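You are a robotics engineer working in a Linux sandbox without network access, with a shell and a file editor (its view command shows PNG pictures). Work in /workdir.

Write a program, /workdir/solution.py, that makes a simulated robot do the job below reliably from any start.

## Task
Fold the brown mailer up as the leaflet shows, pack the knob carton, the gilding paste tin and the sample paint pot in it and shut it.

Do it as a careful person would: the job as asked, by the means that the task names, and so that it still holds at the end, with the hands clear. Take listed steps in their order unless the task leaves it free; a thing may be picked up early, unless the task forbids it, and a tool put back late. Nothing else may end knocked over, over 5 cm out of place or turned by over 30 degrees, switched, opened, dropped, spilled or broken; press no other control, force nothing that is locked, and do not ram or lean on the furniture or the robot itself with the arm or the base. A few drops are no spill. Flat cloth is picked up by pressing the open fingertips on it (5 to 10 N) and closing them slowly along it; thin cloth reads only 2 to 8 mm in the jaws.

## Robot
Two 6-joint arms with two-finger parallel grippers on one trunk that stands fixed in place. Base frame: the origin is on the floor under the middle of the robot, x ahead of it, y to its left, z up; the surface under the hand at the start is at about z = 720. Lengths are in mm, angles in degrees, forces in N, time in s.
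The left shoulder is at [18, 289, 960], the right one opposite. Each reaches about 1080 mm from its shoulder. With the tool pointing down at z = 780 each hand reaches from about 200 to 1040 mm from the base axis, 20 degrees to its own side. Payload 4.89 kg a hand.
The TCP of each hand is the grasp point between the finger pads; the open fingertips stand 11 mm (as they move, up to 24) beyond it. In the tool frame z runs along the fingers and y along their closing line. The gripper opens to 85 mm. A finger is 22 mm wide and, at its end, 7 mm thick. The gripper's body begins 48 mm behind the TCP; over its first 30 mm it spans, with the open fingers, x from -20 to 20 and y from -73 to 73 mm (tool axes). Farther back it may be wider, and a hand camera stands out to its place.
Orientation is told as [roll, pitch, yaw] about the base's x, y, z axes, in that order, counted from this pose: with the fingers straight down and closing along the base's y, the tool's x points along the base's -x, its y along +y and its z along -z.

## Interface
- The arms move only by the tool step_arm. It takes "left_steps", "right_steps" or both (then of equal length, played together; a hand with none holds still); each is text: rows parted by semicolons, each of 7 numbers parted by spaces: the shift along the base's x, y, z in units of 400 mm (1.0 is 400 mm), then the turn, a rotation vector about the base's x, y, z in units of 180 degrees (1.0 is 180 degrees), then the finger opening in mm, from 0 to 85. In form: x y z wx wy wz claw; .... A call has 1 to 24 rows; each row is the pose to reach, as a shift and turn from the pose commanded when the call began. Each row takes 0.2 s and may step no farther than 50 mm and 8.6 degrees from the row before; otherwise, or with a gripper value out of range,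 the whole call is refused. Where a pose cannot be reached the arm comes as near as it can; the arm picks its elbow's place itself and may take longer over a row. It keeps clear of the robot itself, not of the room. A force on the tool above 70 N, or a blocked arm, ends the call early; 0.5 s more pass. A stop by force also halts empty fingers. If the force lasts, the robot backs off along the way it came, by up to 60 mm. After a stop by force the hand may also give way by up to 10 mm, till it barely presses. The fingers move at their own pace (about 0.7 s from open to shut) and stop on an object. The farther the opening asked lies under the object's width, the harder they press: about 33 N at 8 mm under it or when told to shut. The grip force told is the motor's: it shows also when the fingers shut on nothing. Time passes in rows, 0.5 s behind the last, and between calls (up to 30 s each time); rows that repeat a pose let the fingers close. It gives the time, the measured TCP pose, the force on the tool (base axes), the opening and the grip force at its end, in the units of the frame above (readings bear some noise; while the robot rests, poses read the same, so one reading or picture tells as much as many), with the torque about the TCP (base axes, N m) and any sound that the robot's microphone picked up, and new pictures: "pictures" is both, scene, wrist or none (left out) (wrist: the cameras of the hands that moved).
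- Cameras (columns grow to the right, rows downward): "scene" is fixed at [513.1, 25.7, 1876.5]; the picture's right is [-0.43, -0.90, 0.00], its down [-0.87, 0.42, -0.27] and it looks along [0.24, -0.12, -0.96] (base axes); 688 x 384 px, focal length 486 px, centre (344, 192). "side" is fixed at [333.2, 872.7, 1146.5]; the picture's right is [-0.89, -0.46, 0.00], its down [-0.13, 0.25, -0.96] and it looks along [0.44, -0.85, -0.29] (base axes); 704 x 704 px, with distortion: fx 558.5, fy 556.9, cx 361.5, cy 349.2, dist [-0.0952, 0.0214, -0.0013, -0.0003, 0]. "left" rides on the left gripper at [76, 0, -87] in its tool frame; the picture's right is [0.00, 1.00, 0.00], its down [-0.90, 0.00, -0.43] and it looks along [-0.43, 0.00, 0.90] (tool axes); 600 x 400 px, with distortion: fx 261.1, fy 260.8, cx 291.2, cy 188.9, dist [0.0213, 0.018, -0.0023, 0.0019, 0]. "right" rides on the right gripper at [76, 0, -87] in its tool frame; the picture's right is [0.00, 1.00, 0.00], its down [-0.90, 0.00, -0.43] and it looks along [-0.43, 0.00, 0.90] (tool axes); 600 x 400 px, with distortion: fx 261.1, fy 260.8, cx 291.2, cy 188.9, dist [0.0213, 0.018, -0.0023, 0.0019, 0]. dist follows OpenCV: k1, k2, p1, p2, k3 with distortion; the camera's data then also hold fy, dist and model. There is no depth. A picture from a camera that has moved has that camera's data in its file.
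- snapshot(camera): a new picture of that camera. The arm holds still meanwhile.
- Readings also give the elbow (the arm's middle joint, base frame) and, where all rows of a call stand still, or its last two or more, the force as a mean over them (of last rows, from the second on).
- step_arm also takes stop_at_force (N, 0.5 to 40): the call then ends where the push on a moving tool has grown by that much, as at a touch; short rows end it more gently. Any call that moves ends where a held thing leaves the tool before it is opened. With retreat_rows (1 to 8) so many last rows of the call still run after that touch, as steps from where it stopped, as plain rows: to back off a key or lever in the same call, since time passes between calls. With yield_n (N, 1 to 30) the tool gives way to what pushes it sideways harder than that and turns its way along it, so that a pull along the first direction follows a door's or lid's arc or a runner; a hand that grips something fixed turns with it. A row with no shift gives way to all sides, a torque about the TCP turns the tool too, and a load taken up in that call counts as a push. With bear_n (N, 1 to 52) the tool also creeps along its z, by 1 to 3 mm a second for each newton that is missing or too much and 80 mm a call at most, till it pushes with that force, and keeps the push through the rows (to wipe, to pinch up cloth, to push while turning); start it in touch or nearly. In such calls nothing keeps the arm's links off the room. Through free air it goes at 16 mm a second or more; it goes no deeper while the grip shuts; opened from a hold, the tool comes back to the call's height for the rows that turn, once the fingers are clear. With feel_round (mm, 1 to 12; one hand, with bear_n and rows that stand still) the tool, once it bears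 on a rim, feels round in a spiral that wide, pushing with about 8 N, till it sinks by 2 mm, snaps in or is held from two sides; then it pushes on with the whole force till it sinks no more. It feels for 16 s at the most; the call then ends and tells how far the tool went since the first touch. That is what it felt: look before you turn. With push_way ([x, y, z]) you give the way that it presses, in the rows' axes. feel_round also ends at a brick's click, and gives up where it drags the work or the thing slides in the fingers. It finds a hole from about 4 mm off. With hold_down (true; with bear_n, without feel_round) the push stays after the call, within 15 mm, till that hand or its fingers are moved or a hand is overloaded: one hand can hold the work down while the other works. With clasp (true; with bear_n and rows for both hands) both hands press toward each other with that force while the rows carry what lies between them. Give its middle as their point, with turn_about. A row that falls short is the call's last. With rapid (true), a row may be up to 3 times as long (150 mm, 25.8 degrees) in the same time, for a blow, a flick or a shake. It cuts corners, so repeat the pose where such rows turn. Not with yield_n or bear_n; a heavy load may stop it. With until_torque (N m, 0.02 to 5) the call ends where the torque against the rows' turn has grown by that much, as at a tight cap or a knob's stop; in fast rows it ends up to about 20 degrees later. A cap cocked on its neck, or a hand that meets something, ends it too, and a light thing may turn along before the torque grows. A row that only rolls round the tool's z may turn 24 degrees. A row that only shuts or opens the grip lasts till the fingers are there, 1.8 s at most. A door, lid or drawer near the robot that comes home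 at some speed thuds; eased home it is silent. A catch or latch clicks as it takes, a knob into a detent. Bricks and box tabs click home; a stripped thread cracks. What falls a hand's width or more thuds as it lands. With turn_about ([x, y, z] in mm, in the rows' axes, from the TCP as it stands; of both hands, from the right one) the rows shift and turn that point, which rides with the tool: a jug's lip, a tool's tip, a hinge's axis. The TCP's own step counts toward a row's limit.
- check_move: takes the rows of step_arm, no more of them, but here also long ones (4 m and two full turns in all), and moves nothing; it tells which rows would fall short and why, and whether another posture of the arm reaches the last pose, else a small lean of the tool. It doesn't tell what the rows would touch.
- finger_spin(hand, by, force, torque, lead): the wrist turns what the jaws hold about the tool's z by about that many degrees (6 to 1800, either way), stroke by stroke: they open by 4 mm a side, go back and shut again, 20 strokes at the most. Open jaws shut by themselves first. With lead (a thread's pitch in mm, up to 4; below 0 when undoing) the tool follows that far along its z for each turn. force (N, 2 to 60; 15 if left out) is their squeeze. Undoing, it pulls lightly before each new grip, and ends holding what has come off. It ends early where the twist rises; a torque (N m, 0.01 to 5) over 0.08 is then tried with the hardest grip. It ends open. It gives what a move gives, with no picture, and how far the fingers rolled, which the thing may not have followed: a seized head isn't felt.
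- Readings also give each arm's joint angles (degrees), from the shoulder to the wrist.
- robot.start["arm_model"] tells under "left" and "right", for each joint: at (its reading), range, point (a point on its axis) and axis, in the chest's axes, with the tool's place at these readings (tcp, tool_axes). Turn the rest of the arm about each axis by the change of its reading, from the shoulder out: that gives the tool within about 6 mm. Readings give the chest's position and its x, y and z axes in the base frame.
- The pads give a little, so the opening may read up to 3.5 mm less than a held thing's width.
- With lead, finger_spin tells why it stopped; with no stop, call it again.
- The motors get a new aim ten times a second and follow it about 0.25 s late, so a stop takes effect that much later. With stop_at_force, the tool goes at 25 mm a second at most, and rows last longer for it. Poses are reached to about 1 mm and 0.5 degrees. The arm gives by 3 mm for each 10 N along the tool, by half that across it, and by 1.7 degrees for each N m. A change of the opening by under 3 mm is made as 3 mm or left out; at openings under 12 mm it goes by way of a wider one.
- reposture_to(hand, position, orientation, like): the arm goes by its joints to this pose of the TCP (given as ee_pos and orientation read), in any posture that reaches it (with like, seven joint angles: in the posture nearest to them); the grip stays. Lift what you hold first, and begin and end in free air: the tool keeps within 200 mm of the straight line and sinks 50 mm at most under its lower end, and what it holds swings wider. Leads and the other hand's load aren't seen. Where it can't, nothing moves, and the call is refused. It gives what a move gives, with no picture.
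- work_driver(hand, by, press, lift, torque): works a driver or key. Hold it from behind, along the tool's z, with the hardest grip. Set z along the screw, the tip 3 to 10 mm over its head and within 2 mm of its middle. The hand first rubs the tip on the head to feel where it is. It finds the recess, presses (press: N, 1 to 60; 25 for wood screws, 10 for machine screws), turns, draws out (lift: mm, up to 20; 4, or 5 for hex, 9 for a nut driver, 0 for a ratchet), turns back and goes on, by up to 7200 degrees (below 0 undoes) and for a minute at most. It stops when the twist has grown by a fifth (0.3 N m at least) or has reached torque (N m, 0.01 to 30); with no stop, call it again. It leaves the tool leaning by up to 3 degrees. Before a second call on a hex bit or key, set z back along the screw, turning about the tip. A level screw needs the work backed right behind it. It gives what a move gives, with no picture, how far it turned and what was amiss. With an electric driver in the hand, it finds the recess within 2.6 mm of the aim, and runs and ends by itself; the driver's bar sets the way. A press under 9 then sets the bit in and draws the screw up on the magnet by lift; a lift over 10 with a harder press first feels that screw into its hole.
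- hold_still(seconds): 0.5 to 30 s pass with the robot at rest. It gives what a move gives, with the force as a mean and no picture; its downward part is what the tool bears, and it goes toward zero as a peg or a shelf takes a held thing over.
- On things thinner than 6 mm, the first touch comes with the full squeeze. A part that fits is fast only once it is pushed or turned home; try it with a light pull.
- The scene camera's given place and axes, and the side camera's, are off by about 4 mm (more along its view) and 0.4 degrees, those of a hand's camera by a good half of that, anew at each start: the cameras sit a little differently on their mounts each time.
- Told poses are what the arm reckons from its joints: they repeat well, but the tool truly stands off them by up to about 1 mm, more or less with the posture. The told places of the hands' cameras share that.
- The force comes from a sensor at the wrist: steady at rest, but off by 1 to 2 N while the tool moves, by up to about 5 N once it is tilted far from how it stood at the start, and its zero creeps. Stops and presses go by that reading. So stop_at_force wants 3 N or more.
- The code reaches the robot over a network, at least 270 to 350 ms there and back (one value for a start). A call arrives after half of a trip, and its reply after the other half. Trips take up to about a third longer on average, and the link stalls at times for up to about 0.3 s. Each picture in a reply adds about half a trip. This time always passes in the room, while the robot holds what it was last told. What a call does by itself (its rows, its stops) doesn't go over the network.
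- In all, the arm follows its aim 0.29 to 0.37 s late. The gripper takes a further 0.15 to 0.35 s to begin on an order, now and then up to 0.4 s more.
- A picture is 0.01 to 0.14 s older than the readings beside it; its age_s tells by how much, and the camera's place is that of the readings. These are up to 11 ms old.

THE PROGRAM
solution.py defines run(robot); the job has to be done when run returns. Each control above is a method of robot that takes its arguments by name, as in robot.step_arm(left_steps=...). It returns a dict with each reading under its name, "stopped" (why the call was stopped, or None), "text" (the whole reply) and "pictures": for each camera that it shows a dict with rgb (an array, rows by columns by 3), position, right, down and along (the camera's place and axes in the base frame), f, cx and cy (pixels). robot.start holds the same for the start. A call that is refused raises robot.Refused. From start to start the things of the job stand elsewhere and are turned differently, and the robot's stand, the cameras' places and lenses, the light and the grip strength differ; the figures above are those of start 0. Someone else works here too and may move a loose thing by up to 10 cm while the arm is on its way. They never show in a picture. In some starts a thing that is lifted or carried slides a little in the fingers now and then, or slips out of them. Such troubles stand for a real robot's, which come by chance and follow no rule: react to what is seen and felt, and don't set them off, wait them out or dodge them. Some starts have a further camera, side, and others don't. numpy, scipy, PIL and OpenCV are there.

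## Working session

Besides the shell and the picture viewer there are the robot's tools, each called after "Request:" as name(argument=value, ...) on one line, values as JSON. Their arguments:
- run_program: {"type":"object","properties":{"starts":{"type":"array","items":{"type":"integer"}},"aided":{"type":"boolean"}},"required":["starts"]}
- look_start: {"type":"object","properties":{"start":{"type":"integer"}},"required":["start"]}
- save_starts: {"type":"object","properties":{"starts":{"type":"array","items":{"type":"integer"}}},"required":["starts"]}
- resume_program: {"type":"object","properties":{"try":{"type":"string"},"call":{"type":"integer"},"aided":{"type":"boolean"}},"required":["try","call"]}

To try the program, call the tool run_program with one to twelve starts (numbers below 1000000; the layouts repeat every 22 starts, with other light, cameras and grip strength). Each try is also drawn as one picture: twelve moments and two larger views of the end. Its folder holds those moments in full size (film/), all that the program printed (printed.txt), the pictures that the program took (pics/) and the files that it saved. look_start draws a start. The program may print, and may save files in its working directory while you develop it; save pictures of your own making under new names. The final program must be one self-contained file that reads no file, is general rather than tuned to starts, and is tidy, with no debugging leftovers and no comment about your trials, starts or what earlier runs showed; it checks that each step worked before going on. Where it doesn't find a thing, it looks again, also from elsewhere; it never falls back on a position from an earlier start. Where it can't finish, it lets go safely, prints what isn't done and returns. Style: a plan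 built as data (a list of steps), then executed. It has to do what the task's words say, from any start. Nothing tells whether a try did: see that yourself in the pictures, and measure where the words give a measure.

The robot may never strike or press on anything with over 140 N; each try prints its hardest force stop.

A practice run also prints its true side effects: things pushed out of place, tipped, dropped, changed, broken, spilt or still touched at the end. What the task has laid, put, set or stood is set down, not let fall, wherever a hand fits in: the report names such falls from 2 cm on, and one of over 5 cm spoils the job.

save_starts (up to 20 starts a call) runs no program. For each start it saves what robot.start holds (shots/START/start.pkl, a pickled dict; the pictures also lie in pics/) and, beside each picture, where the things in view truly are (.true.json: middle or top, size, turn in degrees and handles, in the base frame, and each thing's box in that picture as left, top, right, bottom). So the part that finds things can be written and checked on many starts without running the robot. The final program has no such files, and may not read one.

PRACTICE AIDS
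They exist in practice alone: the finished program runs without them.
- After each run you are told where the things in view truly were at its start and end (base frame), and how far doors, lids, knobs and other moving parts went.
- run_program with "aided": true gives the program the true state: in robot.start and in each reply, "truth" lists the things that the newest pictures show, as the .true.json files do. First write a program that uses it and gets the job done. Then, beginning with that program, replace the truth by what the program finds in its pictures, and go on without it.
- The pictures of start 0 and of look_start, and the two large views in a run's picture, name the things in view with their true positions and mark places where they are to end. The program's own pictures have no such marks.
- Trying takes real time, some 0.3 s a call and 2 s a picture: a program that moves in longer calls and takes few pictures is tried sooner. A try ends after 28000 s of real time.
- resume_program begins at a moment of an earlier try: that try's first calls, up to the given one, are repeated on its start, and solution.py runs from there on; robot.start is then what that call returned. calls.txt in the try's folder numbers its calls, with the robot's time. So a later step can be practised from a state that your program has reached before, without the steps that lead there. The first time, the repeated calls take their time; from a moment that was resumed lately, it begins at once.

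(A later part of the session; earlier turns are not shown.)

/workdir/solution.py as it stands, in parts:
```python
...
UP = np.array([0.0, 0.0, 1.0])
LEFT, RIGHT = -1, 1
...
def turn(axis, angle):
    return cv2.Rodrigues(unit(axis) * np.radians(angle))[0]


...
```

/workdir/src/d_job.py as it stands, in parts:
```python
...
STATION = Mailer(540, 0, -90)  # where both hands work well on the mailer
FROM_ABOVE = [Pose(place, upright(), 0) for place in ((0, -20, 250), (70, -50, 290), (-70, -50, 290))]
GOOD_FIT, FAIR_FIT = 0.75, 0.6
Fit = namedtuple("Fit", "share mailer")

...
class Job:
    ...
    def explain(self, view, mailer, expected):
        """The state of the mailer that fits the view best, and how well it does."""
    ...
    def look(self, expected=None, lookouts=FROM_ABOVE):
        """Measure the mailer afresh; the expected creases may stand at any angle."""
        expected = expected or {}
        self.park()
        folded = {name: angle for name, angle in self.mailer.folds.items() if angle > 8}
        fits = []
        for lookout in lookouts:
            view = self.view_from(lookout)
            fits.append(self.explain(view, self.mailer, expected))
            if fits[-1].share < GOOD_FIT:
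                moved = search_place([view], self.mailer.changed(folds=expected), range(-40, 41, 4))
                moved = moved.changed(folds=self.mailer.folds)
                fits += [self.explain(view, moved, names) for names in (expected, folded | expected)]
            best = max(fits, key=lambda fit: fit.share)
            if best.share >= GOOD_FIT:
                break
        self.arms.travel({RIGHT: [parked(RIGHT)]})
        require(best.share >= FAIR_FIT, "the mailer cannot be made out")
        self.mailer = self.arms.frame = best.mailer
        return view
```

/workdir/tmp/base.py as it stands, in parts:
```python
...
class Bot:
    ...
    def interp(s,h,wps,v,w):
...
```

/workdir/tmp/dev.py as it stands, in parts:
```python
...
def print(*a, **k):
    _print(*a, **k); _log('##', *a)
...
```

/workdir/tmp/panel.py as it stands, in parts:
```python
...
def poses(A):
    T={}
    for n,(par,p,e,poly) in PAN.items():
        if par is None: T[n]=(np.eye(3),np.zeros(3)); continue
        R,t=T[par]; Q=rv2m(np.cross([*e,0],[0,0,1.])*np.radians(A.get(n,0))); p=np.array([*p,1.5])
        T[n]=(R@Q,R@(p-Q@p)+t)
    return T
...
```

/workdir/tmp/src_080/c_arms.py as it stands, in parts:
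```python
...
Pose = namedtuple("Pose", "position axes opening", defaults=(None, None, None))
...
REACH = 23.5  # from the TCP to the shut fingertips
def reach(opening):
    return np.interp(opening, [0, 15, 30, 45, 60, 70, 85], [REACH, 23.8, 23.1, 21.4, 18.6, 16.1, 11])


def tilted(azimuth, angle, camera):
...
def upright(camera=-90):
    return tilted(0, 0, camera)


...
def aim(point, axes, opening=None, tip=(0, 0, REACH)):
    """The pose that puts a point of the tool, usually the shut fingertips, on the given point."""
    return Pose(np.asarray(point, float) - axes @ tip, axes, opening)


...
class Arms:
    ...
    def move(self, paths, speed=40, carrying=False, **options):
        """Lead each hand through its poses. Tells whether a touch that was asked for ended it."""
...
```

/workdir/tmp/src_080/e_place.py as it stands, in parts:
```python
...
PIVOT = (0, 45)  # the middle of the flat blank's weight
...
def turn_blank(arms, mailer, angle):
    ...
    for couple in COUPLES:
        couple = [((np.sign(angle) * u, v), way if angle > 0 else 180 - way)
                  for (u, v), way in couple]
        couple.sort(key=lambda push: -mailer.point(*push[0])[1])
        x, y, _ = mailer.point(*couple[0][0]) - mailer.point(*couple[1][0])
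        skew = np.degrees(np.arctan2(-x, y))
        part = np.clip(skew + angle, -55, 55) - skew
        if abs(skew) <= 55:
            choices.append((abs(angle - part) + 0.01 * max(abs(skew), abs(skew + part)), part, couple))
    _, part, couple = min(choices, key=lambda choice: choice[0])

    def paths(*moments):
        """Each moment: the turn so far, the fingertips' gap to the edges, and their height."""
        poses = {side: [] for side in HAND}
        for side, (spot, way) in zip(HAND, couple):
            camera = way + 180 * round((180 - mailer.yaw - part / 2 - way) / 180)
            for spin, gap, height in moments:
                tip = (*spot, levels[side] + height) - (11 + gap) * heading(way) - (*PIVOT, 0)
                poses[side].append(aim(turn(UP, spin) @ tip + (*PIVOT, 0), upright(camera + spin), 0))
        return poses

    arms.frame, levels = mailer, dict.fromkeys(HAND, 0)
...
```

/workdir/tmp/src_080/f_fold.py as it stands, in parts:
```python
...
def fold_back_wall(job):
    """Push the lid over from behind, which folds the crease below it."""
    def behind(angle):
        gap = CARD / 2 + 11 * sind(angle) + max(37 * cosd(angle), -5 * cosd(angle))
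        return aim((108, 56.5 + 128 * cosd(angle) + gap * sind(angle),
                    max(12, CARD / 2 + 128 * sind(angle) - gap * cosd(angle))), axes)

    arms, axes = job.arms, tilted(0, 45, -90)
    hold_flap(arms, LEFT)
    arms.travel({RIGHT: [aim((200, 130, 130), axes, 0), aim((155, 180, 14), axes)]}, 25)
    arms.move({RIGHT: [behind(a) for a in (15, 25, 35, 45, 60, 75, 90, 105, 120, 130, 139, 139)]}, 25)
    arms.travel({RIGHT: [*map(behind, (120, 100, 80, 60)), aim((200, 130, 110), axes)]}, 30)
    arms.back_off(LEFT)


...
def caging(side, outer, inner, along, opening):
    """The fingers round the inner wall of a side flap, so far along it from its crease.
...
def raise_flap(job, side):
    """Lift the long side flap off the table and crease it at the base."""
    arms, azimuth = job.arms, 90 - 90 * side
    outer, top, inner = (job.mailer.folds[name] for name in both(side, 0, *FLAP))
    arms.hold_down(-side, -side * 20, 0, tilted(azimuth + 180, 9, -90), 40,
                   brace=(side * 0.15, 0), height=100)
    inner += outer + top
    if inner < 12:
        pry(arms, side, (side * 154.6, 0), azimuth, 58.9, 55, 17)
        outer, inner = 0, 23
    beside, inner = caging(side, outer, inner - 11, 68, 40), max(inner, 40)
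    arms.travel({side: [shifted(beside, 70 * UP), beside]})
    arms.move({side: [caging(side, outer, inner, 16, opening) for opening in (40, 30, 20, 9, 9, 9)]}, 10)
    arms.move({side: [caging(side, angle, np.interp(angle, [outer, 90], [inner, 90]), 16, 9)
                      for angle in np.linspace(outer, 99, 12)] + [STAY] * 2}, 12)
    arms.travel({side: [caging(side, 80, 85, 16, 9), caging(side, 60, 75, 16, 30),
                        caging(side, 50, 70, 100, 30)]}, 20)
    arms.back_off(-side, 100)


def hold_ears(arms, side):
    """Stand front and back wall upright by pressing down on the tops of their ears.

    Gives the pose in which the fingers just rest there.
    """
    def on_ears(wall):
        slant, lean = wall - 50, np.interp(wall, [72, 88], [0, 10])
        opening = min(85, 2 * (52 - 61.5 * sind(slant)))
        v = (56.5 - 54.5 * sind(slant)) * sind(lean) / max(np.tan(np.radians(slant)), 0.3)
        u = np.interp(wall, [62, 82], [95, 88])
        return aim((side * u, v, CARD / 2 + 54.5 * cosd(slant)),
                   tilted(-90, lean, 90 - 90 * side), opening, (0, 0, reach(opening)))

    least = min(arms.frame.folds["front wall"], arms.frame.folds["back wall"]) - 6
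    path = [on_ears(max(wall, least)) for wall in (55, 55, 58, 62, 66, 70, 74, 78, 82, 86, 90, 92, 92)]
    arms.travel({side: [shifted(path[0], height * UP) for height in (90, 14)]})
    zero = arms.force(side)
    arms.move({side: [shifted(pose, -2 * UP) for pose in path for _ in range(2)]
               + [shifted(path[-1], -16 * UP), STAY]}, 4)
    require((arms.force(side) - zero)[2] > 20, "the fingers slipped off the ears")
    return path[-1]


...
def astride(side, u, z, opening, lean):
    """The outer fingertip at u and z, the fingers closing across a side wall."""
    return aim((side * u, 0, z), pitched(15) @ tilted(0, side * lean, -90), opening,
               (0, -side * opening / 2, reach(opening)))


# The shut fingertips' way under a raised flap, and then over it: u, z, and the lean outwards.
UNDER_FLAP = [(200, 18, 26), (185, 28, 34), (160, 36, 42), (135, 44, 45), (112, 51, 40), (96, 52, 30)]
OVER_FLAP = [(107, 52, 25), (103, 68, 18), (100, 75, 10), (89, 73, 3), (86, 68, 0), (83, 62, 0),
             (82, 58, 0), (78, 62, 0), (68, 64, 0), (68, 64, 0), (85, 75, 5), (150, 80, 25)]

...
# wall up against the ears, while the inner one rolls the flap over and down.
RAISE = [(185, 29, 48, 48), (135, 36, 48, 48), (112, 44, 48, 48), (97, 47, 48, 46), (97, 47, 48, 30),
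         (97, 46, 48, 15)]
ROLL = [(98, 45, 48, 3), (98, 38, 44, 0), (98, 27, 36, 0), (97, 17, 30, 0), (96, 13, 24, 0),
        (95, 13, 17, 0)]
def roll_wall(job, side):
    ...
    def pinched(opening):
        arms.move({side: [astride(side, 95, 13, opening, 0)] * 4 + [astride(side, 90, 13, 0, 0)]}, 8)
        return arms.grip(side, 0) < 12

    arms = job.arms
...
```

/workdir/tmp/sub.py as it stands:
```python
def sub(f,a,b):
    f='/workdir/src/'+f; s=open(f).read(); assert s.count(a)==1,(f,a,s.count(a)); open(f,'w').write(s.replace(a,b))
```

```bash
cd /workdir; cp solution.py tmp/before_wrap.py; python3 - <<'E'
exec(open('tmp/sub.py').read())
sub('c_arms.py','''    return np.interp(opening, [0, 15, 30, 45, 60, 70, 85], [REACH, 23.8, 23.1, 21.4, 18.6, 16.1, 11])
''','''    return np.interp(opening, [0, 15, 30, 45, 60, 70, 85],
                     [REACH, 23.8, 23.1, 21.4, 18.6, 16.1, 11])
''')
sub('d_job.py','''FROM_ABOVE = [Pose(place, upright(), 0) for place in ((0, -20, 250), (70, -50, 290), (-70, -50, 290))]
''','''FROM_ABOVE = [Pose(place, upright(), 0)
              for place in ((0, -20, 250), (70, -50, 290), (-70, -50, 290))]
''')
sub('d_job.py','''                fits += [self.explain(view, moved, names) for names in (expected, folded | expected)]
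''','''                fits += [self.explain(view, moved, names)
                         for names in (expected, folded | expected)]
''')
sub('e_place.py','''            choices.append((abs(angle - part) + 0.01 * max(abs(skew), abs(skew + part)), part, couple))
''','''            choices.append((abs(angle - part) + 0.01 * max(abs(skew), abs(skew + part)),
                            part, couple))
''')
sub('e_place.py','''                poses[side].append(aim(turn(UP, spin) @ tip + (*PIVOT, 0), upright(camera + spin), 0))
''','''                poses[side].append(aim(turn(UP, spin) @ tip + (*PIVOT, 0),
                                       upright(camera + spin), 0))
''')
sub('f_fold.py','''    arms.move({RIGHT: [behind(a) for a in (15, 25, 35, 45, 60, 75, 90, 105, 120, 130, 139, 139)]}, 25)
''','''    arms.move({RIGHT: [behind(angle)
                       for angle in (15, 25, 35, 45, 60, 75, 90, 105, 120, 130, 139, 139)]}, 25)
''')
sub('f_fold.py','''    arms.move({side: [caging(side, outer, inner, 16, opening) for opening in (40, 30, 20, 9, 9, 9)]}, 10)
''','''    arms.move({side: [caging(side, outer, inner, 16, opening)
                      for opening in (40, 30, 20, 9, 9, 9)]}, 10)
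''')
sub('f_fold.py','''    path = [on_ears(max(wall, least)) for wall in (55, 55, 58, 62, 66, 70, 74, 78, 82, 86, 90, 92, 92)]
''','''    path = [on_ears(max(wall, least))
            for wall in (55, 55, 58, 62, 66, 70, 74, 78, 82, 86, 90, 92, 92)]
''')
sub('f_fold.py','''UNDER_FLAP = [(200, 18, 26), (185, 28, 34), (160, 36, 42), (135, 44, 45), (112, 51, 40), (96, 52, 30)]
''','''UNDER_FLAP = [(200, 18, 26), (185, 28, 34), (160, 36, 42), (135, 44, 45), (112, 51, 40),
              (96, 52, 30)]
''')
sub('f_fold.py','''RAISE = [(185, 29, 48, 48), (135, 36, 48, 48), (112, 44, 48, 48), (97, 47, 48, 46), (97, 47, 48, 30),
         (97, 46, 48, 15)]
''','''RAISE = [(185, 29, 48, 48), (135, 36, 48, 48), (112, 44, 48, 48), (97, 47, 48, 46),
         (97, 47, 48, 30), (97, 46, 48, 15)]
''')
sub('f_fold.py','''        arms.move({side: [astride(side, 95, 13, opening, 0)] * 4 + [astride(side, 90, 13, 0, 0)]}, 8)
''','''        arms.move({side: [astride(side, 95, 13, opening, 0)] * 4
                   + [astride(side, 90, 13, 0, 0)]}, 8)
''')
E
tmp/build.sh; awk 'length>100{print FILENAME": "FNR": "length}' solution.py; python3 - <<'E'
import ast,difflib
a=ast.unparse(ast.parse(open('/workdir/tmp/before_wrap.py').read())).splitlines(); b=ast.unparse(ast.parse(open('/workdir/solution.py').read())).splitlines()
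for l in difflib.unified_diff(a,b,n=0,lineterm=''): print(l[:200])
E
cp solution.py tmp/solution_092.py; rm -rf tmp/src_092; cp -r src tmp/src_092; tail -3 solution.py
```

```text
1426 solution.py
--- 
+++ 
@@ -751 +751 @@
-    arms.move({RIGHT: [behind(a) for a in (15, 25, 35, 45, 60, 75, 90, 105, 120, 130, 139, 139)]}, 25)
+    arms.move({RIGHT: [behind(angle) for angle in (15, 25, 35, 45, 60, 75, 90, 105, 120, 130, 139, 139)]}, 25)
            let_go(job.arms)
            return
    print("The mailer is folded, packed and shut.")
```

Request:
run_program(starts=[145,146,147,148,149,150,151,152,153,154])

```text
start 145: the program ran to its end; ended at 773 s after 284 calls; force stops 0; side effects: none; picture: runs/092_start145/film.png
truly, at the start (base frame, mm): brown mailer middle [748.0, -110.0, 721.0], turned -109.0 degrees; knob carton middle [753.0, -454.0, 743.0], turned 171.0 degrees; brown mailer inside top [752.0, -111.0, 723.0], turned -109.0 degrees; gilding paste tin middle [739.0, -538.0, 739.0], turned 171.0 degrees; sample paint pot middle [726.0, -622.0, 745.0], turned 171.0 degrees; brown mailer right inner wall middle [686.0, -286.0, 721.0], turned to 0.0 degrees (shut 90.0, open 0.0); brown mailer front wall middle [668.0, -82.0, 721.0], turned to 0.0 degrees (shut 90.0, open 0.0); order board middle [739.0, -538.0, 724.0], turned 171.0 degrees; brown mailer left front ear middle [707.0, 26.0, 721.0], turned to -0.0 degrees (shut 90.0, open 0.0); brown mailer right wall top middle [697.0, -256.0, 721.0], turned to 0.0 degrees (shut 90.0, open 0.0); brown mailer right front ear middle [631.0, -190.0, 721.0], turned to -0.0 degrees (shut 90.0, open 0.0); brown mailer right outer wall middle [707.0, -226.0, 721.0], turned to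 -0.0 degrees (shut 90.0, open 0.0); brown mailer left outer wall middle [789.0, 5.0, 721.0], turned to -0.0 degrees (shut 90.0, open 0.0); brown mailer left wall top middle [800.0, 36.0, 721.0], turned to 0.0 degrees (shut 90.0, open 0.0); brown mailer left inner wall middle [810.0, 66.0, 721.0], turned to 0.0 degrees (shut 90.0, open 0.0); brown mailer right back ear middle [789.0, -246.0, 721.0], turned to 0.0 degrees (shut 90.0, open 0.0)
truly, at the end (base frame, mm): brown mailer middle [544.0, 0.0, 721.0], turned -89.0 degrees; knob carton middle [533.0, 32.0, 737.0], turned 92.0 degrees; brown mailer inside top [548.0, 0.0, 723.0], turned -89.0 degrees; gilding paste tin middle [569.0, -26.0, 733.0], turned 92.0 degrees; sample paint pot middle [519.0, -31.0, 740.0], turned 171.0 degrees; brown mailer left wall top middle [543.0, 91.0, 779.0], turned to 91.3 degrees (shut 90.0, open 0.0); brown mailer right wall top middle [546.0, -90.0, 779.0], turned to 90.5 degrees (shut 90.0, open 0.0); brown mailer left outer wall middle [543.0, 94.0, 751.0], turned to 89.5 degrees (shut 90.0, open 0.0); brown mailer left front ear middle [511.0, 90.0, 749.0], turned to 89.5 degrees (shut 90.0, open 0.0); brown mailer right outer wall middle [546.0, -93.0, 751.0], turned to 89.5 degrees (shut 90.0, open 0.0); brown mailer right front ear middle [514.0, -90.0, 749.0], turned to 89.5 degrees (shut 90.0, open 0.0); brown mailer left inner wall middle [543.0, 87.0, 751.0], turned to 88.0 degrees (shut 90.0, open 0.0); brown mailer left lid wing middle [543.0, 78.0, 756.0], turned to 103.2 degrees (shut 90.0, open 0.0); brown mailer left back ear middle [574.0, 91.0, 749.0], turned to 89.5 degrees (shut 90.0, open 0.0); brown mailer right inner wall middle [546.0, -86.0, 751.0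], turned to 88.8 degrees (shut 90.0, open 0.0); brown mailer right lid wing middle [546.0, -78.0, 756.0], turned to 98.5 degrees (shut 90.0, open 0.0)
truly, parts that move: brown mailer right inner wall turns from 90 (shut) to 0 (open) degrees: 0 at the start, 0 to 108.6 on the way, 88.8 at the end; brown mailer front wall turns from 90 (shut) to 0 (open) degrees: 0 at the start, 0 to 130.8 on the way, 89.3 at the end; brown mailer left front ear turns from 90 (shut) to 0 (open) degrees: -0 at the start, -0 to 164.9 on the way, 89.5 at the end; brown mailer right wall top turns from 90 (shut) to 0 (open) degrees: 0 at the start, -3.3 to 92.7 on the way, 90.5 at the end; brown mailer right front ear turns from 90 (shut) to 0 (open) degrees: -0 at the start, -0 to 165.7 on the way, 89.5 at the end; brown mailer right outer wall turns from 90 (shut) to 0 (open) degrees: -0 at the start, -0 to 97.2 on the way, 89.5 at the end; brown mailer left outer wall turns from 90 (shut) to 0 (open) degrees: -0 at the start, -0.1 to 93.4 on the way, 89.5 at the end; brown mailer left wall top turns from 90 (shut) to 0 (open) degrees: 0 at the start, -1.5 to 93.9 on the way, 91.3 at the end
lay the blank square
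fold the front wall up
start the back wall's crease
fold the back wall up
fold the right ears in
fold the left ears in
raise the right flap
raise the left flap
roll the left wall in
roll the right wall in
pack the knob carton
pack the gilding paste tin
pack the sample paint pot
fold the lid's wings and tuck
shut the lid
The mailer is folded, packed and shut.

start 146: the program ran to its end; ended at 751 s after 277 calls; force stops 0; side effects: none; picture: runs/092_start146/film.png
truly, at the start (base frame, mm): brown mailer middle [703.0, -149.0, 721.0], turned -75.0 degrees; knob carton middle [825.0, -472.0, 743.0], turned 92.0 degrees; brown mailer inside top [707.0, -148.0, 723.0], turned -75.0 degrees; gilding paste tin middle [740.0, -474.0, 739.0], turned 92.0 degrees; sample paint pot middle [655.0, -476.0, 745.0], turned 92.0 degrees; brown mailer left inner wall middle [655.0, 31.0, 721.0], turned to 0.0 degrees (shut 90.0, open 0.0); brown mailer left front ear middle [592.0, -60.0, 721.0], turned to -0.0 degrees (shut 90.0, open 0.0); brown mailer left wall top middle [663.0, 1.0, 721.0], turned to 0.0 degrees (shut 90.0, open 0.0); brown mailer left outer wall middle [672.0, -31.0, 721.0], turned to -0.0 degrees (shut 90.0, open 0.0); brown mailer left back ear middle [755.0, -16.0, 721.0], turned to 0.0 degrees (shut 90.0, open 0.0); brown mailer front wall middle [621.0, -171.0, 721.0], turned to 0.0 degrees (shut 90.0, open 0.0); brown mailer back wall middle [786.0, -127.0, 721.0], turned to -0.0 degrees (shut 90.0, open 0.0); brown mailer left lid wing middle [841.0, -5.0, 721.0], turned to 0.0 degrees (shut 90.0, open 0.0); order board middle [740.0, -474.0, 724.0], turned 92.0 degrees
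truly, at the end (base frame, mm): brown mailer middle [532.0, 6.0, 721.0], turned -90.0 degrees; knob carton middle [522.0, 39.0, 737.0], turned 90.0 degrees; brown mailer inside top [536.0, 6.0, 723.0], turned -90.0 degrees; gilding paste tin middle [557.0, -21.0, 733.0], turned 90.0 degrees; sample paint pot middle [508.0, -26.0, 740.0], turned 91.0 degrees; brown mailer left wall top middle [532.0, 96.0, 780.0], turned to 89.2 degrees (shut 90.0, open 0.0); brown mailer right wall top middle [532.0, -85.0, 779.0], turned to 91.5 degrees (shut 90.0, open 0.0); brown mailer left outer wall middle [532.0, 99.0, 751.0], turned to 89.5 degrees (shut 90.0, open 0.0); brown mailer left front ear middle [500.0, 96.0, 749.0], turned to 89.5 degrees (shut 90.0, open 0.0); brown mailer right outer wall middle [532.0, -88.0, 751.0], turned to 89.5 degrees (shut 90.0, open 0.0); brown mailer left inner wall middle [532.0, 92.0, 751.0], turned to 90.1 degrees (shut 90.0, open 0.0); brown mailer right front ear middle [500.0, -85.0, 749.0], turned to 89.5 degrees (shut 90.0, open 0.0); brown mailer left lid wing middle [533.0, 83.0, 756.0], turned to 103.3 degrees (shut 90.0, open 0.0); brown mailer right inner wall middle [532.0, -81.0, 751.0], turned to 87.7 degrees (shut 90.0, open 0.0); brown mailer left back ear middle [563.0, 96.0, 749.0], turned to 89.5 degrees (shut 90.0, open 0.0); brown mailer right lid wing middle [533.0, -74.0, 756.0], turned to 96.6 degrees (shut 90.0, open 0.0)
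truly, parts that move: brown mailer left inner wall turns from 90 (shut) to 0 (open) degrees: 0 at the start, 0 to 109 on the way, 90.1 at the end; brown mailer left front ear turns from 90 (shut) to 0 (open) degrees: -0 at the start, -0 to 164.3 on the way, 89.5 at the end; brown mailer left wall top turns from 90 (shut) to 0 (open) degrees: 0 at the start, -0.3 to 91 on the way, 89.2 at the end; brown mailer left outer wall turns from 90 (shut) to 0 (open) degrees: -0 at the start, -0.1 to 91.3 on the way, 89.5 at the end; brown mailer left back ear turns from 90 (shut) to 0 (open) degrees: 0 at the start, -1.3 to 160.7 on the way, 89.5 at the end; brown mailer front wall turns from 90 (shut) to 0 (open) degrees: 0 at the start, 0 to 132.4 on the way, 89.3 at the end; brown mailer back wall turns from 90 (shut) to 0 (open) degrees: -0 at the start, -0 to 92.3 on the way, 91 at the end; brown mailer left lid wing turns from 90 (shut) to 0 (open) degrees: 0 at the start, -2.9 to 172 on the way, 103.3 at the end
lay the blank square
fold the front wall up
start the back wall's crease
fold the back wall up
fold the right ears in
fold the left ears in
raise the right flap
raise the left flap
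roll the left wall in
roll the right wall in
pack the knob carton
pack the gilding paste tin
pack the sample paint pot
fold the lid's wings and tuck
shut the lid
The mailer is folded, packed and shut.

start 147: the program ran to its end; ended at 767 s after 287 calls; force stops 0; side effects: none; picture: runs/092_start147/film.png
truly, at the start (base frame, mm): brown mailer middle [709.0, -88.0, 721.0], turned -81.0 degrees; knob carton middle [822.0, -470.0, 743.0], turned 57.0 degrees; brown mailer inside top [713.0, -87.0, 723.0], turned -81.0 degrees; gilding paste tin middle [750.0, -424.0, 739.0], turned 57.0 degrees; sample paint pot middle [679.0, -377.0, 745.0], turned 57.0 degrees; brown mailer left inner wall middle [681.0, 97.0, 721.0], turned to 0.0 degrees (shut 90.0, open 0.0); brown mailer left wall top middle [685.0, 65.0, 721.0], turned to 0.0 degrees (shut 90.0, open 0.0); brown mailer left outer wall middle [690.0, 33.0, 721.0], turned to -0.0 degrees (shut 90.0, open 0.0); brown mailer left front ear middle [608.0, 13.0, 721.0], turned to -0.0 degrees (shut 90.0, open 0.0); brown mailer left back ear middle [775.0, 38.0, 721.0], turned to 0.0 degrees (shut 90.0, open 0.0); brown mailer front wall middle [624.0, -101.0, 721.0], turned to 0.0 degrees (shut 90.0, open 0.0); brown mailer back wall middle [793.0, -75.0, 721.0], turned to -0.0 degrees (shut 90.0, open 0.0); brown mailer left lid wing middle [862.0, 40.0, 721.0], turned to 0.0 degrees (shut 90.0, open 0.0); order board middle [750.0, -424.0, 724.0], turned 57.0 degrees; brown mailer lid middle [876.0, -62.0, 721.0], turned to -0.0 degrees (shut 90.0, open 0.0); brown mailer right front ear middle [643.0, -214.0, 721.0], turned to -0.0 degrees (shut 90.0, open 0.0)
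truly, at the end (base frame, mm): brown mailer middle [542.0, 0.0, 721.0], turned -90.0 degrees; knob carton middle [533.0, 33.0, 737.0], turned 90.0 degrees; brown mailer inside top [546.0, 0.0, 723.0], turned -90.0 degrees; gilding paste tin middle [566.0, -27.0, 733.0], turned 88.0 degrees; sample paint pot middle [519.0, -31.0, 740.0], turned 57.0 degrees; brown mailer left wall top middle [543.0, 91.0, 780.0], turned to 88.2 degrees (shut 90.0, open 0.0); brown mailer right wall top middle [542.0, -90.0, 780.0], turned to 90.2 degrees (shut 90.0, open 0.0); brown mailer left outer wall middle [543.0, 94.0, 751.0], turned to 89.5 degrees (shut 90.0, open 0.0); brown mailer left front ear middle [511.0, 91.0, 749.0], turned to 89.5 degrees (shut 90.0, open 0.0); brown mailer right outer wall middle [542.0, -93.0, 751.0], turned to 89.5 degrees (shut 90.0, open 0.0); brown mailer right front ear middle [510.0, -90.0, 749.0], turned to 89.5 degrees (shut 90.0, open 0.0); brown mailer left inner wall middle [543.0, 87.0, 751.0], turned to 91.1 degrees (shut 90.0, open 0.0); brown mailer left lid wing middle [543.0, 77.0, 756.0], turned to 103.2 degrees (shut 90.0, open 0.0); brown mailer left back ear middle [574.0, 90.0, 749.0], turned to 89.5 degrees (shut 90.0, open 0.0); brown mailer right inner wall middle [542.0, -86.0, 751.0], turned to 89.0 degrees (shut 90.0, open 0.0); brown mailer right lid wing middle [543.0, -79.0, 756.0], turned to 96.7 degrees (shut 90.0, open 0.0)
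truly, parts that move: brown mailer left inner wall turns from 90 (shut) to 0 (open) degrees: 0 at the start, 0 to 110.7 on the way, 91.1 at the end; brown mailer left wall top turns from 90 (shut) to 0 (open) degrees: 0 at the start, -1.8 to 90.4 on the way, 88.2 at the end; brown mailer left outer wall turns from 90 (shut) to 0 (open) degrees: -0 at the start, -0.1 to 93.4 on the way, 89.5 at the end; brown mailer left front ear turns from 90 (shut) to 0 (open) degrees: -0 at the start, -0 to 164.4 on the way, 89.5 at the end; brown mailer left back ear turns from 90 (shut) to 0 (open) degrees: 0 at the start, -1.4 to 162 on the way, 89.5 at the end; brown mailer front wall turns from 90 (shut) to 0 (open) degrees: 0 at the start, 0 to 132 on the way, 89.3 at the end; brown mailer back wall turns from 90 (shut) to 0 (open) degrees: -0 at the start, -0 to 92.3 on the way, 90.9 at the end; brown mailer left lid wing turns from 90 (shut) to 0 (open) degrees: 0 at the start, -3.2 to 172 on the way, 103.2 at the end
lay the blank square
fold the front wall up
start the back wall's crease
fold the back wall up
fold the right ears in
fold the left ears in
raise the right flap
raise the left flap
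roll the left wall in
roll the right wall in
pack the knob carton
pack the gilding paste tin
pack the sample paint pot
fold the lid's wings and tuck
shut the lid
The mailer is folded, packed and shut.

start 148: the program ran to its end; ended at 795 s after 291 calls; force stops 0; side effects: none; picture: runs/092_start148/film.png
truly, at the start (base frame, mm): brown mailer middle [752.0, -119.0, 722.0], turned -140.0 degrees; knob carton middle [691.0, -425.0, 743.0], turned -100.0 degrees; brown mailer inside top [755.0, -122.0, 723.0], turned -140.0 degrees; gilding paste tin middle [775.0, -439.0, 739.0], turned -100.0 degrees; sample paint pot middle [859.0, -453.0, 745.0], turned -100.0 degrees; brown mailer front wall middle [698.0, -53.0, 722.0], turned to -0.0 degrees (shut 90.0, open 0.0); brown mailer right front ear middle [610.0, -127.0, 722.0], turned to -0.0 degrees (shut 90.0, open 0.0); brown mailer right inner wall middle [608.0, -237.0, 722.0], turned to 0.0 degrees (shut 90.0, open 0.0); brown mailer left front ear middle [787.0, 19.0, 722.0], turned to -0.0 degrees (shut 90.0, open 0.0); brown mailer right wall top middle [633.0, -217.0, 722.0], turned to 0.0 degrees (shut 90.0, open 0.0); brown mailer right outer wall middle [658.0, -197.0, 722.0], turned to -0.1 degrees (shut 90.0, open 0.0); order board middle [775.0, -439.0, 724.0], turned -100.0 degrees; brown mailer right back ear middle [717.0, -257.0, 722.0], turned to -0.0 degrees (shut 90.0, open 0.0); brown mailer left outer wall middle [847.0, -41.0, 722.0], turned to -0.1 degrees (shut 90.0, open 0.0)
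truly, at the end (base frame, mm): brown mailer middle [538.0, 4.0, 721.0], turned -88.0 degrees; knob carton middle [530.0, 36.0, 737.0], turned -89.0 degrees; brown mailer inside top [542.0, 4.0, 723.0], turned -88.0 degrees; gilding paste tin middle [563.0, -21.0, 733.0], turned -88.0 degrees; sample paint pot middle [515.0, -28.0, 740.0], turned -100.0 degrees; brown mailer left wall top middle [535.0, 94.0, 780.0], turned to 87.1 degrees (shut 90.0, open 0.0); brown mailer right wall top middle [540.0, -86.0, 779.0], turned to 91.2 degrees (shut 90.0, open 0.0); brown mailer left outer wall middle [535.0, 98.0, 751.0], turned to 89.5 degrees (shut 90.0, open 0.0); brown mailer right outer wall middle [540.0, -89.0, 751.0], turned to 89.5 degrees (shut 90.0, open 0.0); brown mailer left front ear middle [503.0, 93.0, 749.0], turned to 89.5 degrees (shut 90.0, open 0.0); brown mailer right front ear middle [508.0, -87.0, 749.0], turned to 89.5 degrees (shut 90.0, open 0.0); brown mailer left inner wall middle [535.0, 91.0, 751.0], turned to 92.2 degrees (shut 90.0, open 0.0); brown mailer right inner wall middle [540.0, -82.0, 751.0], turned to 88.1 degrees (shut 90.0, open 0.0); brown mailer left back ear middle [566.0, 95.0, 749.0], turned to 89.5 degrees (shut 90.0, open 0.0); brown mailer left lid wing middle [536.0, 81.0, 756.0], turned to 103.2 degrees (shut 90.0, open 0.0); brown mailer right lid wing middle [541.0, -75.0, 756.0], turned to 97.9 degrees (shut 90.0, open 0.0)
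truly, parts that move: brown mailer front wall turns from 90 (shut) to 0 (open) degrees: -0 at the start, -0 to 131.9 on the way, 89.3 at the end; brown mailer right front ear turns from 90 (shut) to 0 (open) degrees: -0 at the start, -0 to 165.9 on the way, 89.5 at the end; brown mailer right inner wall turns from 90 (shut) to 0 (open) degrees: 0 at the start, 0 to 109.7 on the way, 88.1 at the end; brown mailer left front ear turns from 90 (shut) to 0 (open) degrees: -0 at the start, -0 to 163 on the way, 89.5 at the end; brown mailer right wall top turns from 90 (shut) to 0 (open) degrees: 0 at the start, -1.1 to 93 on the way, 91.2 at the end; brown mailer right outer wall turns from 90 (shut) to 0 (open) degrees: -0.1 at the start, -0.1 to 92.7 on the way, 89.5 at the end; brown mailer right back ear turns from 90 (shut) to 0 (open) degrees: -0 at the start, -0.1 to 162.3 on the way, 89.5 at the end; brown mailer left outer wall turns from 90 (shut) to 0 (open) degrees: -0.1 at the start, -0.1 to 91.3 on the way, 89.5 at the end
lay the blank square
fold the front wall up
start the back wall's crease
fold the back wall up
fold the right ears in
fold the left ears in
raise the right flap
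raise the left flap
roll the left wall in
roll the right wall in
pack the knob carton
pack the gilding paste tin
pack the sample paint pot
fold the lid's wings and tuck
shut the lid
The mailer is folded, packed and shut.

start 149: the program ran to its end; ended at 783 s after 289 calls; force stops 0; side effects: none; picture: runs/092_start149/film.png
truly, at the start (base frame, mm): brown mailer middle [704.0, -192.0, 721.0], turned -4.0 degrees; knob carton middle [735.0, -437.0, 743.0], turned -180.0 degrees; brown mailer inside top [705.0, -188.0, 723.0], turned -4.0 degrees; gilding paste tin middle [736.0, -522.0, 739.0], turned -180.0 degrees; sample paint pot middle [736.0, -607.0, 745.0], turned -180.0 degrees; brown mailer left lid wing middle [612.0, -15.0, 721.0], turned to 0.0 degrees (shut 90.0, open 0.0); brown mailer left back ear middle [595.0, -100.0, 721.0], turned to 0.0 degrees (shut 90.0, open 0.0); brown mailer lid middle [715.0, -22.0, 721.0], turned to -0.0 degrees (shut 90.0, open 0.0); brown mailer tuck flap middle [720.0, 58.0, 721.0], turned to -0.0 degrees (shut 90.0, open 0.0); brown mailer back wall middle [710.0, -106.0, 721.0], turned to -0.0 degrees (shut 90.0, open 0.0); brown mailer left wall top middle [550.0, -182.0, 721.0], turned to 0.0 degrees (shut 90.0, open 0.0); brown mailer left inner wall middle [518.0, -180.0, 721.0], turned to 0.0 degrees (shut 90.0, open 0.0); brown mailer left outer wall middle [582.0, -184.0, 721.0], turned to -0.0 degrees (shut 90.0, open 0.0); brown mailer right lid wing middle [818.0, -28.0, 721.0], turned to 0.0 degrees (shut 90.0, open 0.0); order board middle [736.0, -522.0, 724.0], turned -180.0 degrees; brown mailer left front ear middle [585.0, -269.0, 721.0], turned to -0.0 degrees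 (shut 90.0, open 0.0)
truly, at the end (base frame, mm): brown mailer middle [548.0, 2.0, 721.0], turned -89.0 degrees; knob carton middle [541.0, 35.0, 737.0], turned 91.0 degrees; brown mailer inside top [552.0, 2.0, 723.0], turned -89.0 degrees; gilding paste tin middle [575.0, -25.0, 733.0], turned 92.0 degrees; sample paint pot middle [526.0, -30.0, 740.0], turned 179.0 degrees; brown mailer left wall top middle [546.0, 92.0, 779.0], turned to 90.9 degrees (shut 90.0, open 0.0); brown mailer right wall top middle [549.0, -88.0, 779.0], turned to 91.3 degrees (shut 90.0, open 0.0); brown mailer left outer wall middle [546.0, 96.0, 751.0], turned to 89.5 degrees (shut 90.0, open 0.0); brown mailer left front ear middle [515.0, 92.0, 749.0], turned to 89.5 degrees (shut 90.0, open 0.0); brown mailer right outer wall middle [549.0, -91.0, 751.0], turned to 89.5 degrees (shut 90.0, open 0.0); brown mailer right front ear middle [517.0, -88.0, 749.0], turned to 89.5 degrees (shut 90.0, open 0.0); brown mailer left inner wall middle [546.0, 89.0, 751.0], turned to 88.4 degrees (shut 90.0, open 0.0); brown mailer left lid wing middle [547.0, 79.0, 756.0], turned to 103.3 degrees (shut 90.0, open 0.0); brown mailer right inner wall middle [549.0, -84.0, 751.0], turned to 88.0 degrees (shut 90.0, open 0.0); brown mailer left back ear middle [578.0, 93.0, 749.0], turned to 89.5 degrees (shut 90.0, open 0.0); brown mailer right lid wing middle [549.0, -75.0, 756.0], turned to 101.8 degrees (shut 90.0, open 0.0)
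truly, parts that move: brown mailer left lid wing turns from 90 (shut) to 0 (open) degrees: 0 at the start, -2.8 to 172 on the way, 103.3 at the end; brown mailer left back ear turns from 90 (shut) to 0 (open) degrees: 0 at the start, -1.4 to 162.8 on the way, 89.5 at the end; brown mailer lid turns from 90 (shut) to 0 (open) degrees: -0 at the start, -3 to 91.5 on the way, 91.5 at the end; brown mailer tuck flap turns from 90 (shut) to 0 (open) degrees: -0 at the start, -0 to 112.3 on the way, 88.1 at the end; brown mailer back wall turns from 90 (shut) to 0 (open) degrees: -0 at the start, -0 to 92.2 on the way, 91 at the end; brown mailer left wall top turns from 90 (shut) to 0 (open) degrees: 0 at the start, -1.7 to 92.7 on the way, 90.9 at the end; brown mailer left inner wall turns from 90 (shut) to 0 (open) degrees: 0 at the start, 0 to 107 on the way, 88.4 at the end; brown mailer left outer wall turns from 90 (shut) to 0 (open) degrees: -0 at the start, -0.1 to 93.4 on the way, 89.5 at the end
lay the blank square
fold the front wall up
start the back wall's crease
fold the back wall up
fold the right ears in
fold the left ears in
raise the right flap
raise the left flap
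roll the left wall in
roll the right wall in
pack the knob carton
pack the gilding paste tin
pack the sample paint pot
fold the lid's wings and tuck
shut the lid
The mailer is folded, packed and shut.

start 150: the program ran to its end; ended at 722 s after 277 calls; force stops 0; side effects: none; picture: runs/092_start150/film.png
truly, at the start (base frame, mm): brown mailer middle [720.0, -116.0, 721.0], turned -105.0 degrees; knob carton middle [666.0, -515.0, 743.0], turned -108.0 degrees; brown mailer inside top [724.0, -117.0, 723.0], turned -105.0 degrees; gilding paste tin middle [747.0, -541.0, 739.0], turned -108.0 degrees; sample paint pot middle [827.0, -567.0, 745.0], turned -108.0 degrees; brown mailer front wall middle [638.0, -94.0, 721.0], turned to 0.0 degrees (shut 90.0, open 0.0); brown mailer right front ear middle [609.0, -205.0, 721.0], turned to -0.0 degrees (shut 90.0, open 0.0); brown mailer left front ear middle [669.0, 17.0, 721.0], turned to -0.0 degrees (shut 90.0, open 0.0); brown mailer right outer wall middle [688.0, -234.0, 721.0], turned to -0.0 degrees (shut 90.0, open 0.0); brown mailer left outer wall middle [752.0, 2.0, 721.0], turned to -0.0 degrees (shut 90.0, open 0.0); brown mailer right wall top middle [680.0, -265.0, 721.0], turned to 0.0 degrees (shut 90.0, open 0.0); brown mailer left wall top middle [761.0, 34.0, 721.0], turned to 0.0 degrees (shut 90.0, open 0.0); brown mailer right inner wall middle [672.0, -296.0, 721.0], turned to 0.0 degrees (shut 90.0, open 0.0); brown mailer left inner wall middle [769.0, 64.0, 721.0], turned to 0.0 degrees (shut 90.0, open 0.0); order board middle [747.0, -541.0, 724.0], turned -108.0 degrees; brown mailer back wall middle [803.0, -138.0, 721.0], turned to -0.0 degrees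 (shut 90.0, open 0.0)
truly, at the end (base frame, mm): brown mailer middle [555.0, 2.0, 721.0], turned -91.0 degrees; knob carton middle [548.0, 34.0, 737.0], turned -91.0 degrees; brown mailer inside top [559.0, 2.0, 723.0], turned -91.0 degrees; gilding paste tin middle [580.0, -27.0, 733.0], turned -91.0 degrees; sample paint pot middle [532.0, -29.0, 740.0], turned -109.0 degrees; brown mailer left wall top middle [556.0, 92.0, 779.0], turned to 92.1 degrees (shut 90.0, open 0.0); brown mailer right wall top middle [554.0, -88.0, 779.0], turned to 90.8 degrees (shut 90.0, open 0.0); brown mailer left outer wall middle [556.0, 95.0, 751.0], turned to 89.5 degrees (shut 90.0, open 0.0); brown mailer left front ear middle [524.0, 92.0, 749.0], turned to 89.5 degrees (shut 90.0, open 0.0); brown mailer right front ear middle [522.0, -88.0, 749.0], turned to 89.5 degrees (shut 90.0, open 0.0); brown mailer right outer wall middle [554.0, -92.0, 751.0], turned to 89.5 degrees (shut 90.0, open 0.0); brown mailer left inner wall middle [556.0, 88.0, 751.0], turned to 87.2 degrees (shut 90.0, open 0.0); brown mailer left lid wing middle [556.0, 79.0, 756.0], turned to 103.3 degrees (shut 90.0, open 0.0); brown mailer right inner wall middle [554.0, -85.0, 751.0], turned to 88.5 degrees (shut 90.0, open 0.0); brown mailer left back ear middle [587.0, 91.0, 749.0], turned to 89.5 degrees (shut 90.0, open 0.0); brown mailer right lid wing middle [554.0, -76.0, 756.0], turned to 101.6 degrees (shut 90.0, open 0.0)
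truly, parts that move: brown mailer front wall turns from 90 (shut) to 0 (open) degrees: 0 at the start, 0 to 132.3 on the way, 89.3 at the end; brown mailer right front ear turns from 90 (shut) to 0 (open) degrees: -0 at the start, -0 to 165.1 on the way, 89.5 at the end; brown mailer left front ear turns from 90 (shut) to 0 (open) degrees: -0 at the start, -0 to 163.8 on the way, 89.5 at the end; brown mailer right outer wall turns from 90 (shut) to 0 (open) degrees: -0 at the start, -0 to 93.5 on the way, 89.5 at the end; brown mailer left outer wall turns from 90 (shut) to 0 (open) degrees: -0 at the start, -0.1 to 91.5 on the way, 89.5 at the end; brown mailer right wall top turns from 90 (shut) to 0 (open) degrees: 0 at the start, -1.8 to 92.5 on the way, 90.8 at the end; brown mailer left wall top turns from 90 (shut) to 0 (open) degrees: 0 at the start, -0.4 to 94 on the way, 92.1 at the end; brown mailer right inner wall turns from 90 (shut) to 0 (open) degrees: 0 at the start, 0 to 107.8 on the way, 88.5 at the end
lay the blank square
fold the front wall up
start the back wall's crease
fold the back wall up
fold the right ears in
fold the left ears in
raise the right flap
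raise the left flap
roll the left wall in
roll the right wall in
pack the knob carton
pack the gilding paste tin
pack the sample paint pot
fold the lid's wings and tuck
shut the lid
The mailer is folded, packed and shut.

start 151: the program ran to its end; ended at 816 s after 314 calls; force stops 0; side effects: none; picture: runs/092_start151/film.png
truly, at the start (base frame, mm): brown mailer middle [726.0, -104.0, 721.0], turned -112.0 degrees; knob carton middle [662.0, -494.0, 743.0], turned -62.0 degrees; brown mailer inside top [730.0, -105.0, 723.0], turned -112.0 degrees; gilding paste tin middle [737.0, -454.0, 739.0], turned -62.0 degrees; sample paint pot middle [813.0, -414.0, 745.0], turned -62.0 degrees; brown mailer front wall middle [647.0, -72.0, 721.0], turned to 0.0 degrees (shut 90.0, open 0.0); brown mailer left front ear middle [691.0, 34.0, 721.0], turned to -0.0 degrees (shut 90.0, open 0.0); order board middle [737.0, -454.0, 724.0], turned -62.0 degrees; brown mailer right front ear middle [605.0, -179.0, 721.0], turned to -0.0 degrees (shut 90.0, open 0.0); brown mailer left outer wall middle [772.0, 10.0, 721.0], turned to -0.0 degrees (shut 90.0, open 0.0); brown mailer right inner wall middle [656.0, -277.0, 721.0], turned to 0.0 degrees (shut 90.0, open 0.0); brown mailer left wall top middle [784.0, 40.0, 721.0], turned to 0.0 degrees (shut 90.0, open 0.0); brown mailer right outer wall middle [680.0, -217.0, 721.0], turned to -0.0 degrees (shut 90.0, open 0.0); brown mailer left inner wall middle [795.0, 70.0, 721.0], turned to 0.0 degrees (shut 90.0, open 0.0); brown mailer right wall top middle [668.0, -247.0, 721.0], turned to 0.0 degrees (shut 90.0, open 0.0); brown mailer back wall middle [805.0, -136.0, 721.0], turned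 to -0.0 degrees (shut 90.0, open 0.0)
truly, at the end (base frame, mm): brown mailer middle [544.0, 7.0, 721.0], turned -88.0 degrees; knob carton middle [533.0, 40.0, 737.0], turned -87.0 degrees; brown mailer inside top [548.0, 7.0, 723.0], turned -88.0 degrees; gilding paste tin middle [568.0, -19.0, 733.0], turned -97.0 degrees; sample paint pot middle [519.0, -24.0, 740.0], turned -63.0 degrees; brown mailer left wall top middle [540.0, 97.0, 780.0], turned to 88.8 degrees (shut 90.0, open 0.0); brown mailer right wall top middle [547.0, -83.0, 779.0], turned to 90.9 degrees (shut 90.0, open 0.0); brown mailer left outer wall middle [540.0, 101.0, 751.0], turned to 89.5 degrees (shut 90.0, open 0.0); brown mailer left front ear middle [508.0, 96.0, 749.0], turned to 89.5 degrees (shut 90.0, open 0.0); brown mailer right outer wall middle [547.0, -86.0, 751.0], turned to 89.5 degrees (shut 90.0, open 0.0); brown mailer right front ear middle [515.0, -84.0, 749.0], turned to 89.5 degrees (shut 90.0, open 0.0); brown mailer left inner wall middle [540.0, 94.0, 751.0], turned to 90.5 degrees (shut 90.0, open 0.0); brown mailer right inner wall middle [547.0, -79.0, 751.0], turned to 88.3 degrees (shut 90.0, open 0.0); brown mailer left lid wing middle [541.0, 84.0, 756.0], turned to 103.2 degrees (shut 90.0, open 0.0); brown mailer left back ear middle [571.0, 99.0, 749.0], turned to 89.5 degrees (shut 90.0, open 0.0); brown mailer right lid wing middle [548.0, -73.0, 756.0], turned to 95.2 degrees (shut 90.0, open 0.0)
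truly, parts that move: brown mailer front wall turns from 90 (shut) to 0 (open) degrees: 0 at the start, 0 to 132.7 on the way, 89.3 at the end; brown mailer left front ear turns from 90 (shut) to 0 (open) degrees: -0 at the start, -0 to 162.2 on the way, 89.5 at the end; brown mailer right front ear turns from 90 (shut) to 0 (open) degrees: -0 at the start, -0 to 163.5 on the way, 89.5 at the end; brown mailer left outer wall turns from 90 (shut) to 0 (open) degrees: -0 at the start, -0.1 to 92.1 on the way, 89.5 at the end; brown mailer right inner wall turns from 90 (shut) to 0 (open) degrees: 0 at the start, 0 to 109.3 on the way, 88.3 at the end; brown mailer left wall top turns from 90 (shut) to 0 (open) degrees: 0 at the start, -1.2 to 90.1 on the way, 88.8 at the end; brown mailer right outer wall turns from 90 (shut) to 0 (open) degrees: -0 at the start, -0 to 92.3 on the way, 89.5 at the end; brown mailer left inner wall turns from 90 (shut) to 0 (open) degrees: 0 at the start, 0 to 103.1 on the way, 90.5 at the end
lay the blank square
fold the front wall up
start the back wall's crease
fold the back wall up
fold the right ears in
fold the left ears in
raise the right flap
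raise the left flap
roll the left wall in
roll the right wall in
pack the knob carton
pack the gilding paste tin
  setback: the load slipped out of the fingers
  check failed: the gilding paste tin is not in the tray
pack the gilding paste tin
pack the sample paint pot
fold the lid's wings and tuck
shut the lid
The mailer is folded, packed and shut.

start 152: the program ran to its end; ended at 763 s after 276 calls; force stops 0; side effects: none; picture: runs/092_start152/film.png
truly, at the start (base frame, mm): brown mailer middle [760.0, -118.0, 721.0], turned -158.0 degrees; knob carton middle [660.0, -438.0, 743.0], turned -113.0 degrees; brown mailer inside top [762.0, -122.0, 723.0], turned -158.0 degrees; gilding paste tin middle [738.0, -471.0, 739.0], turned -113.0 degrees; sample paint pot middle [816.0, -504.0, 745.0], turned -113.0 degrees; brown mailer right front ear middle [622.0, -83.0, 721.0], turned to -0.0 degrees (shut 90.0, open 0.0); brown mailer right wall top middle [616.0, -176.0, 721.0], turned to 0.0 degrees (shut 90.0, open 0.0); brown mailer right outer wall middle [646.0, -164.0, 721.0], turned to -0.0 degrees (shut 90.0, open 0.0); brown mailer right inner wall middle [587.0, -187.0, 721.0], turned to 0.0 degrees (shut 90.0, open 0.0); brown mailer front wall middle [729.0, -39.0, 721.0], turned to 0.0 degrees (shut 90.0, open 0.0); brown mailer right back ear middle [684.0, -239.0, 721.0], turned to 0.0 degrees (shut 90.0, open 0.0); brown mailer left front ear middle [836.0, 2.0, 721.0], turned to -0.0 degrees (shut 90.0, open 0.0); brown mailer back wall middle [792.0, -198.0, 721.0], turned to -0.0 degrees (shut 90.0, open 0.0); order board middle [738.0, -471.0, 724.0], turned -113.0 degrees; brown mailer left outer wall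 middle [874.0, -73.0, 721.0], turned to -0.0 degrees (shut 90.0, open 0.0); brown mailer right lid wing middle [727.0, -315.0, 721.0], turned to 0.0 degrees (shut 90.0, open 0.0)
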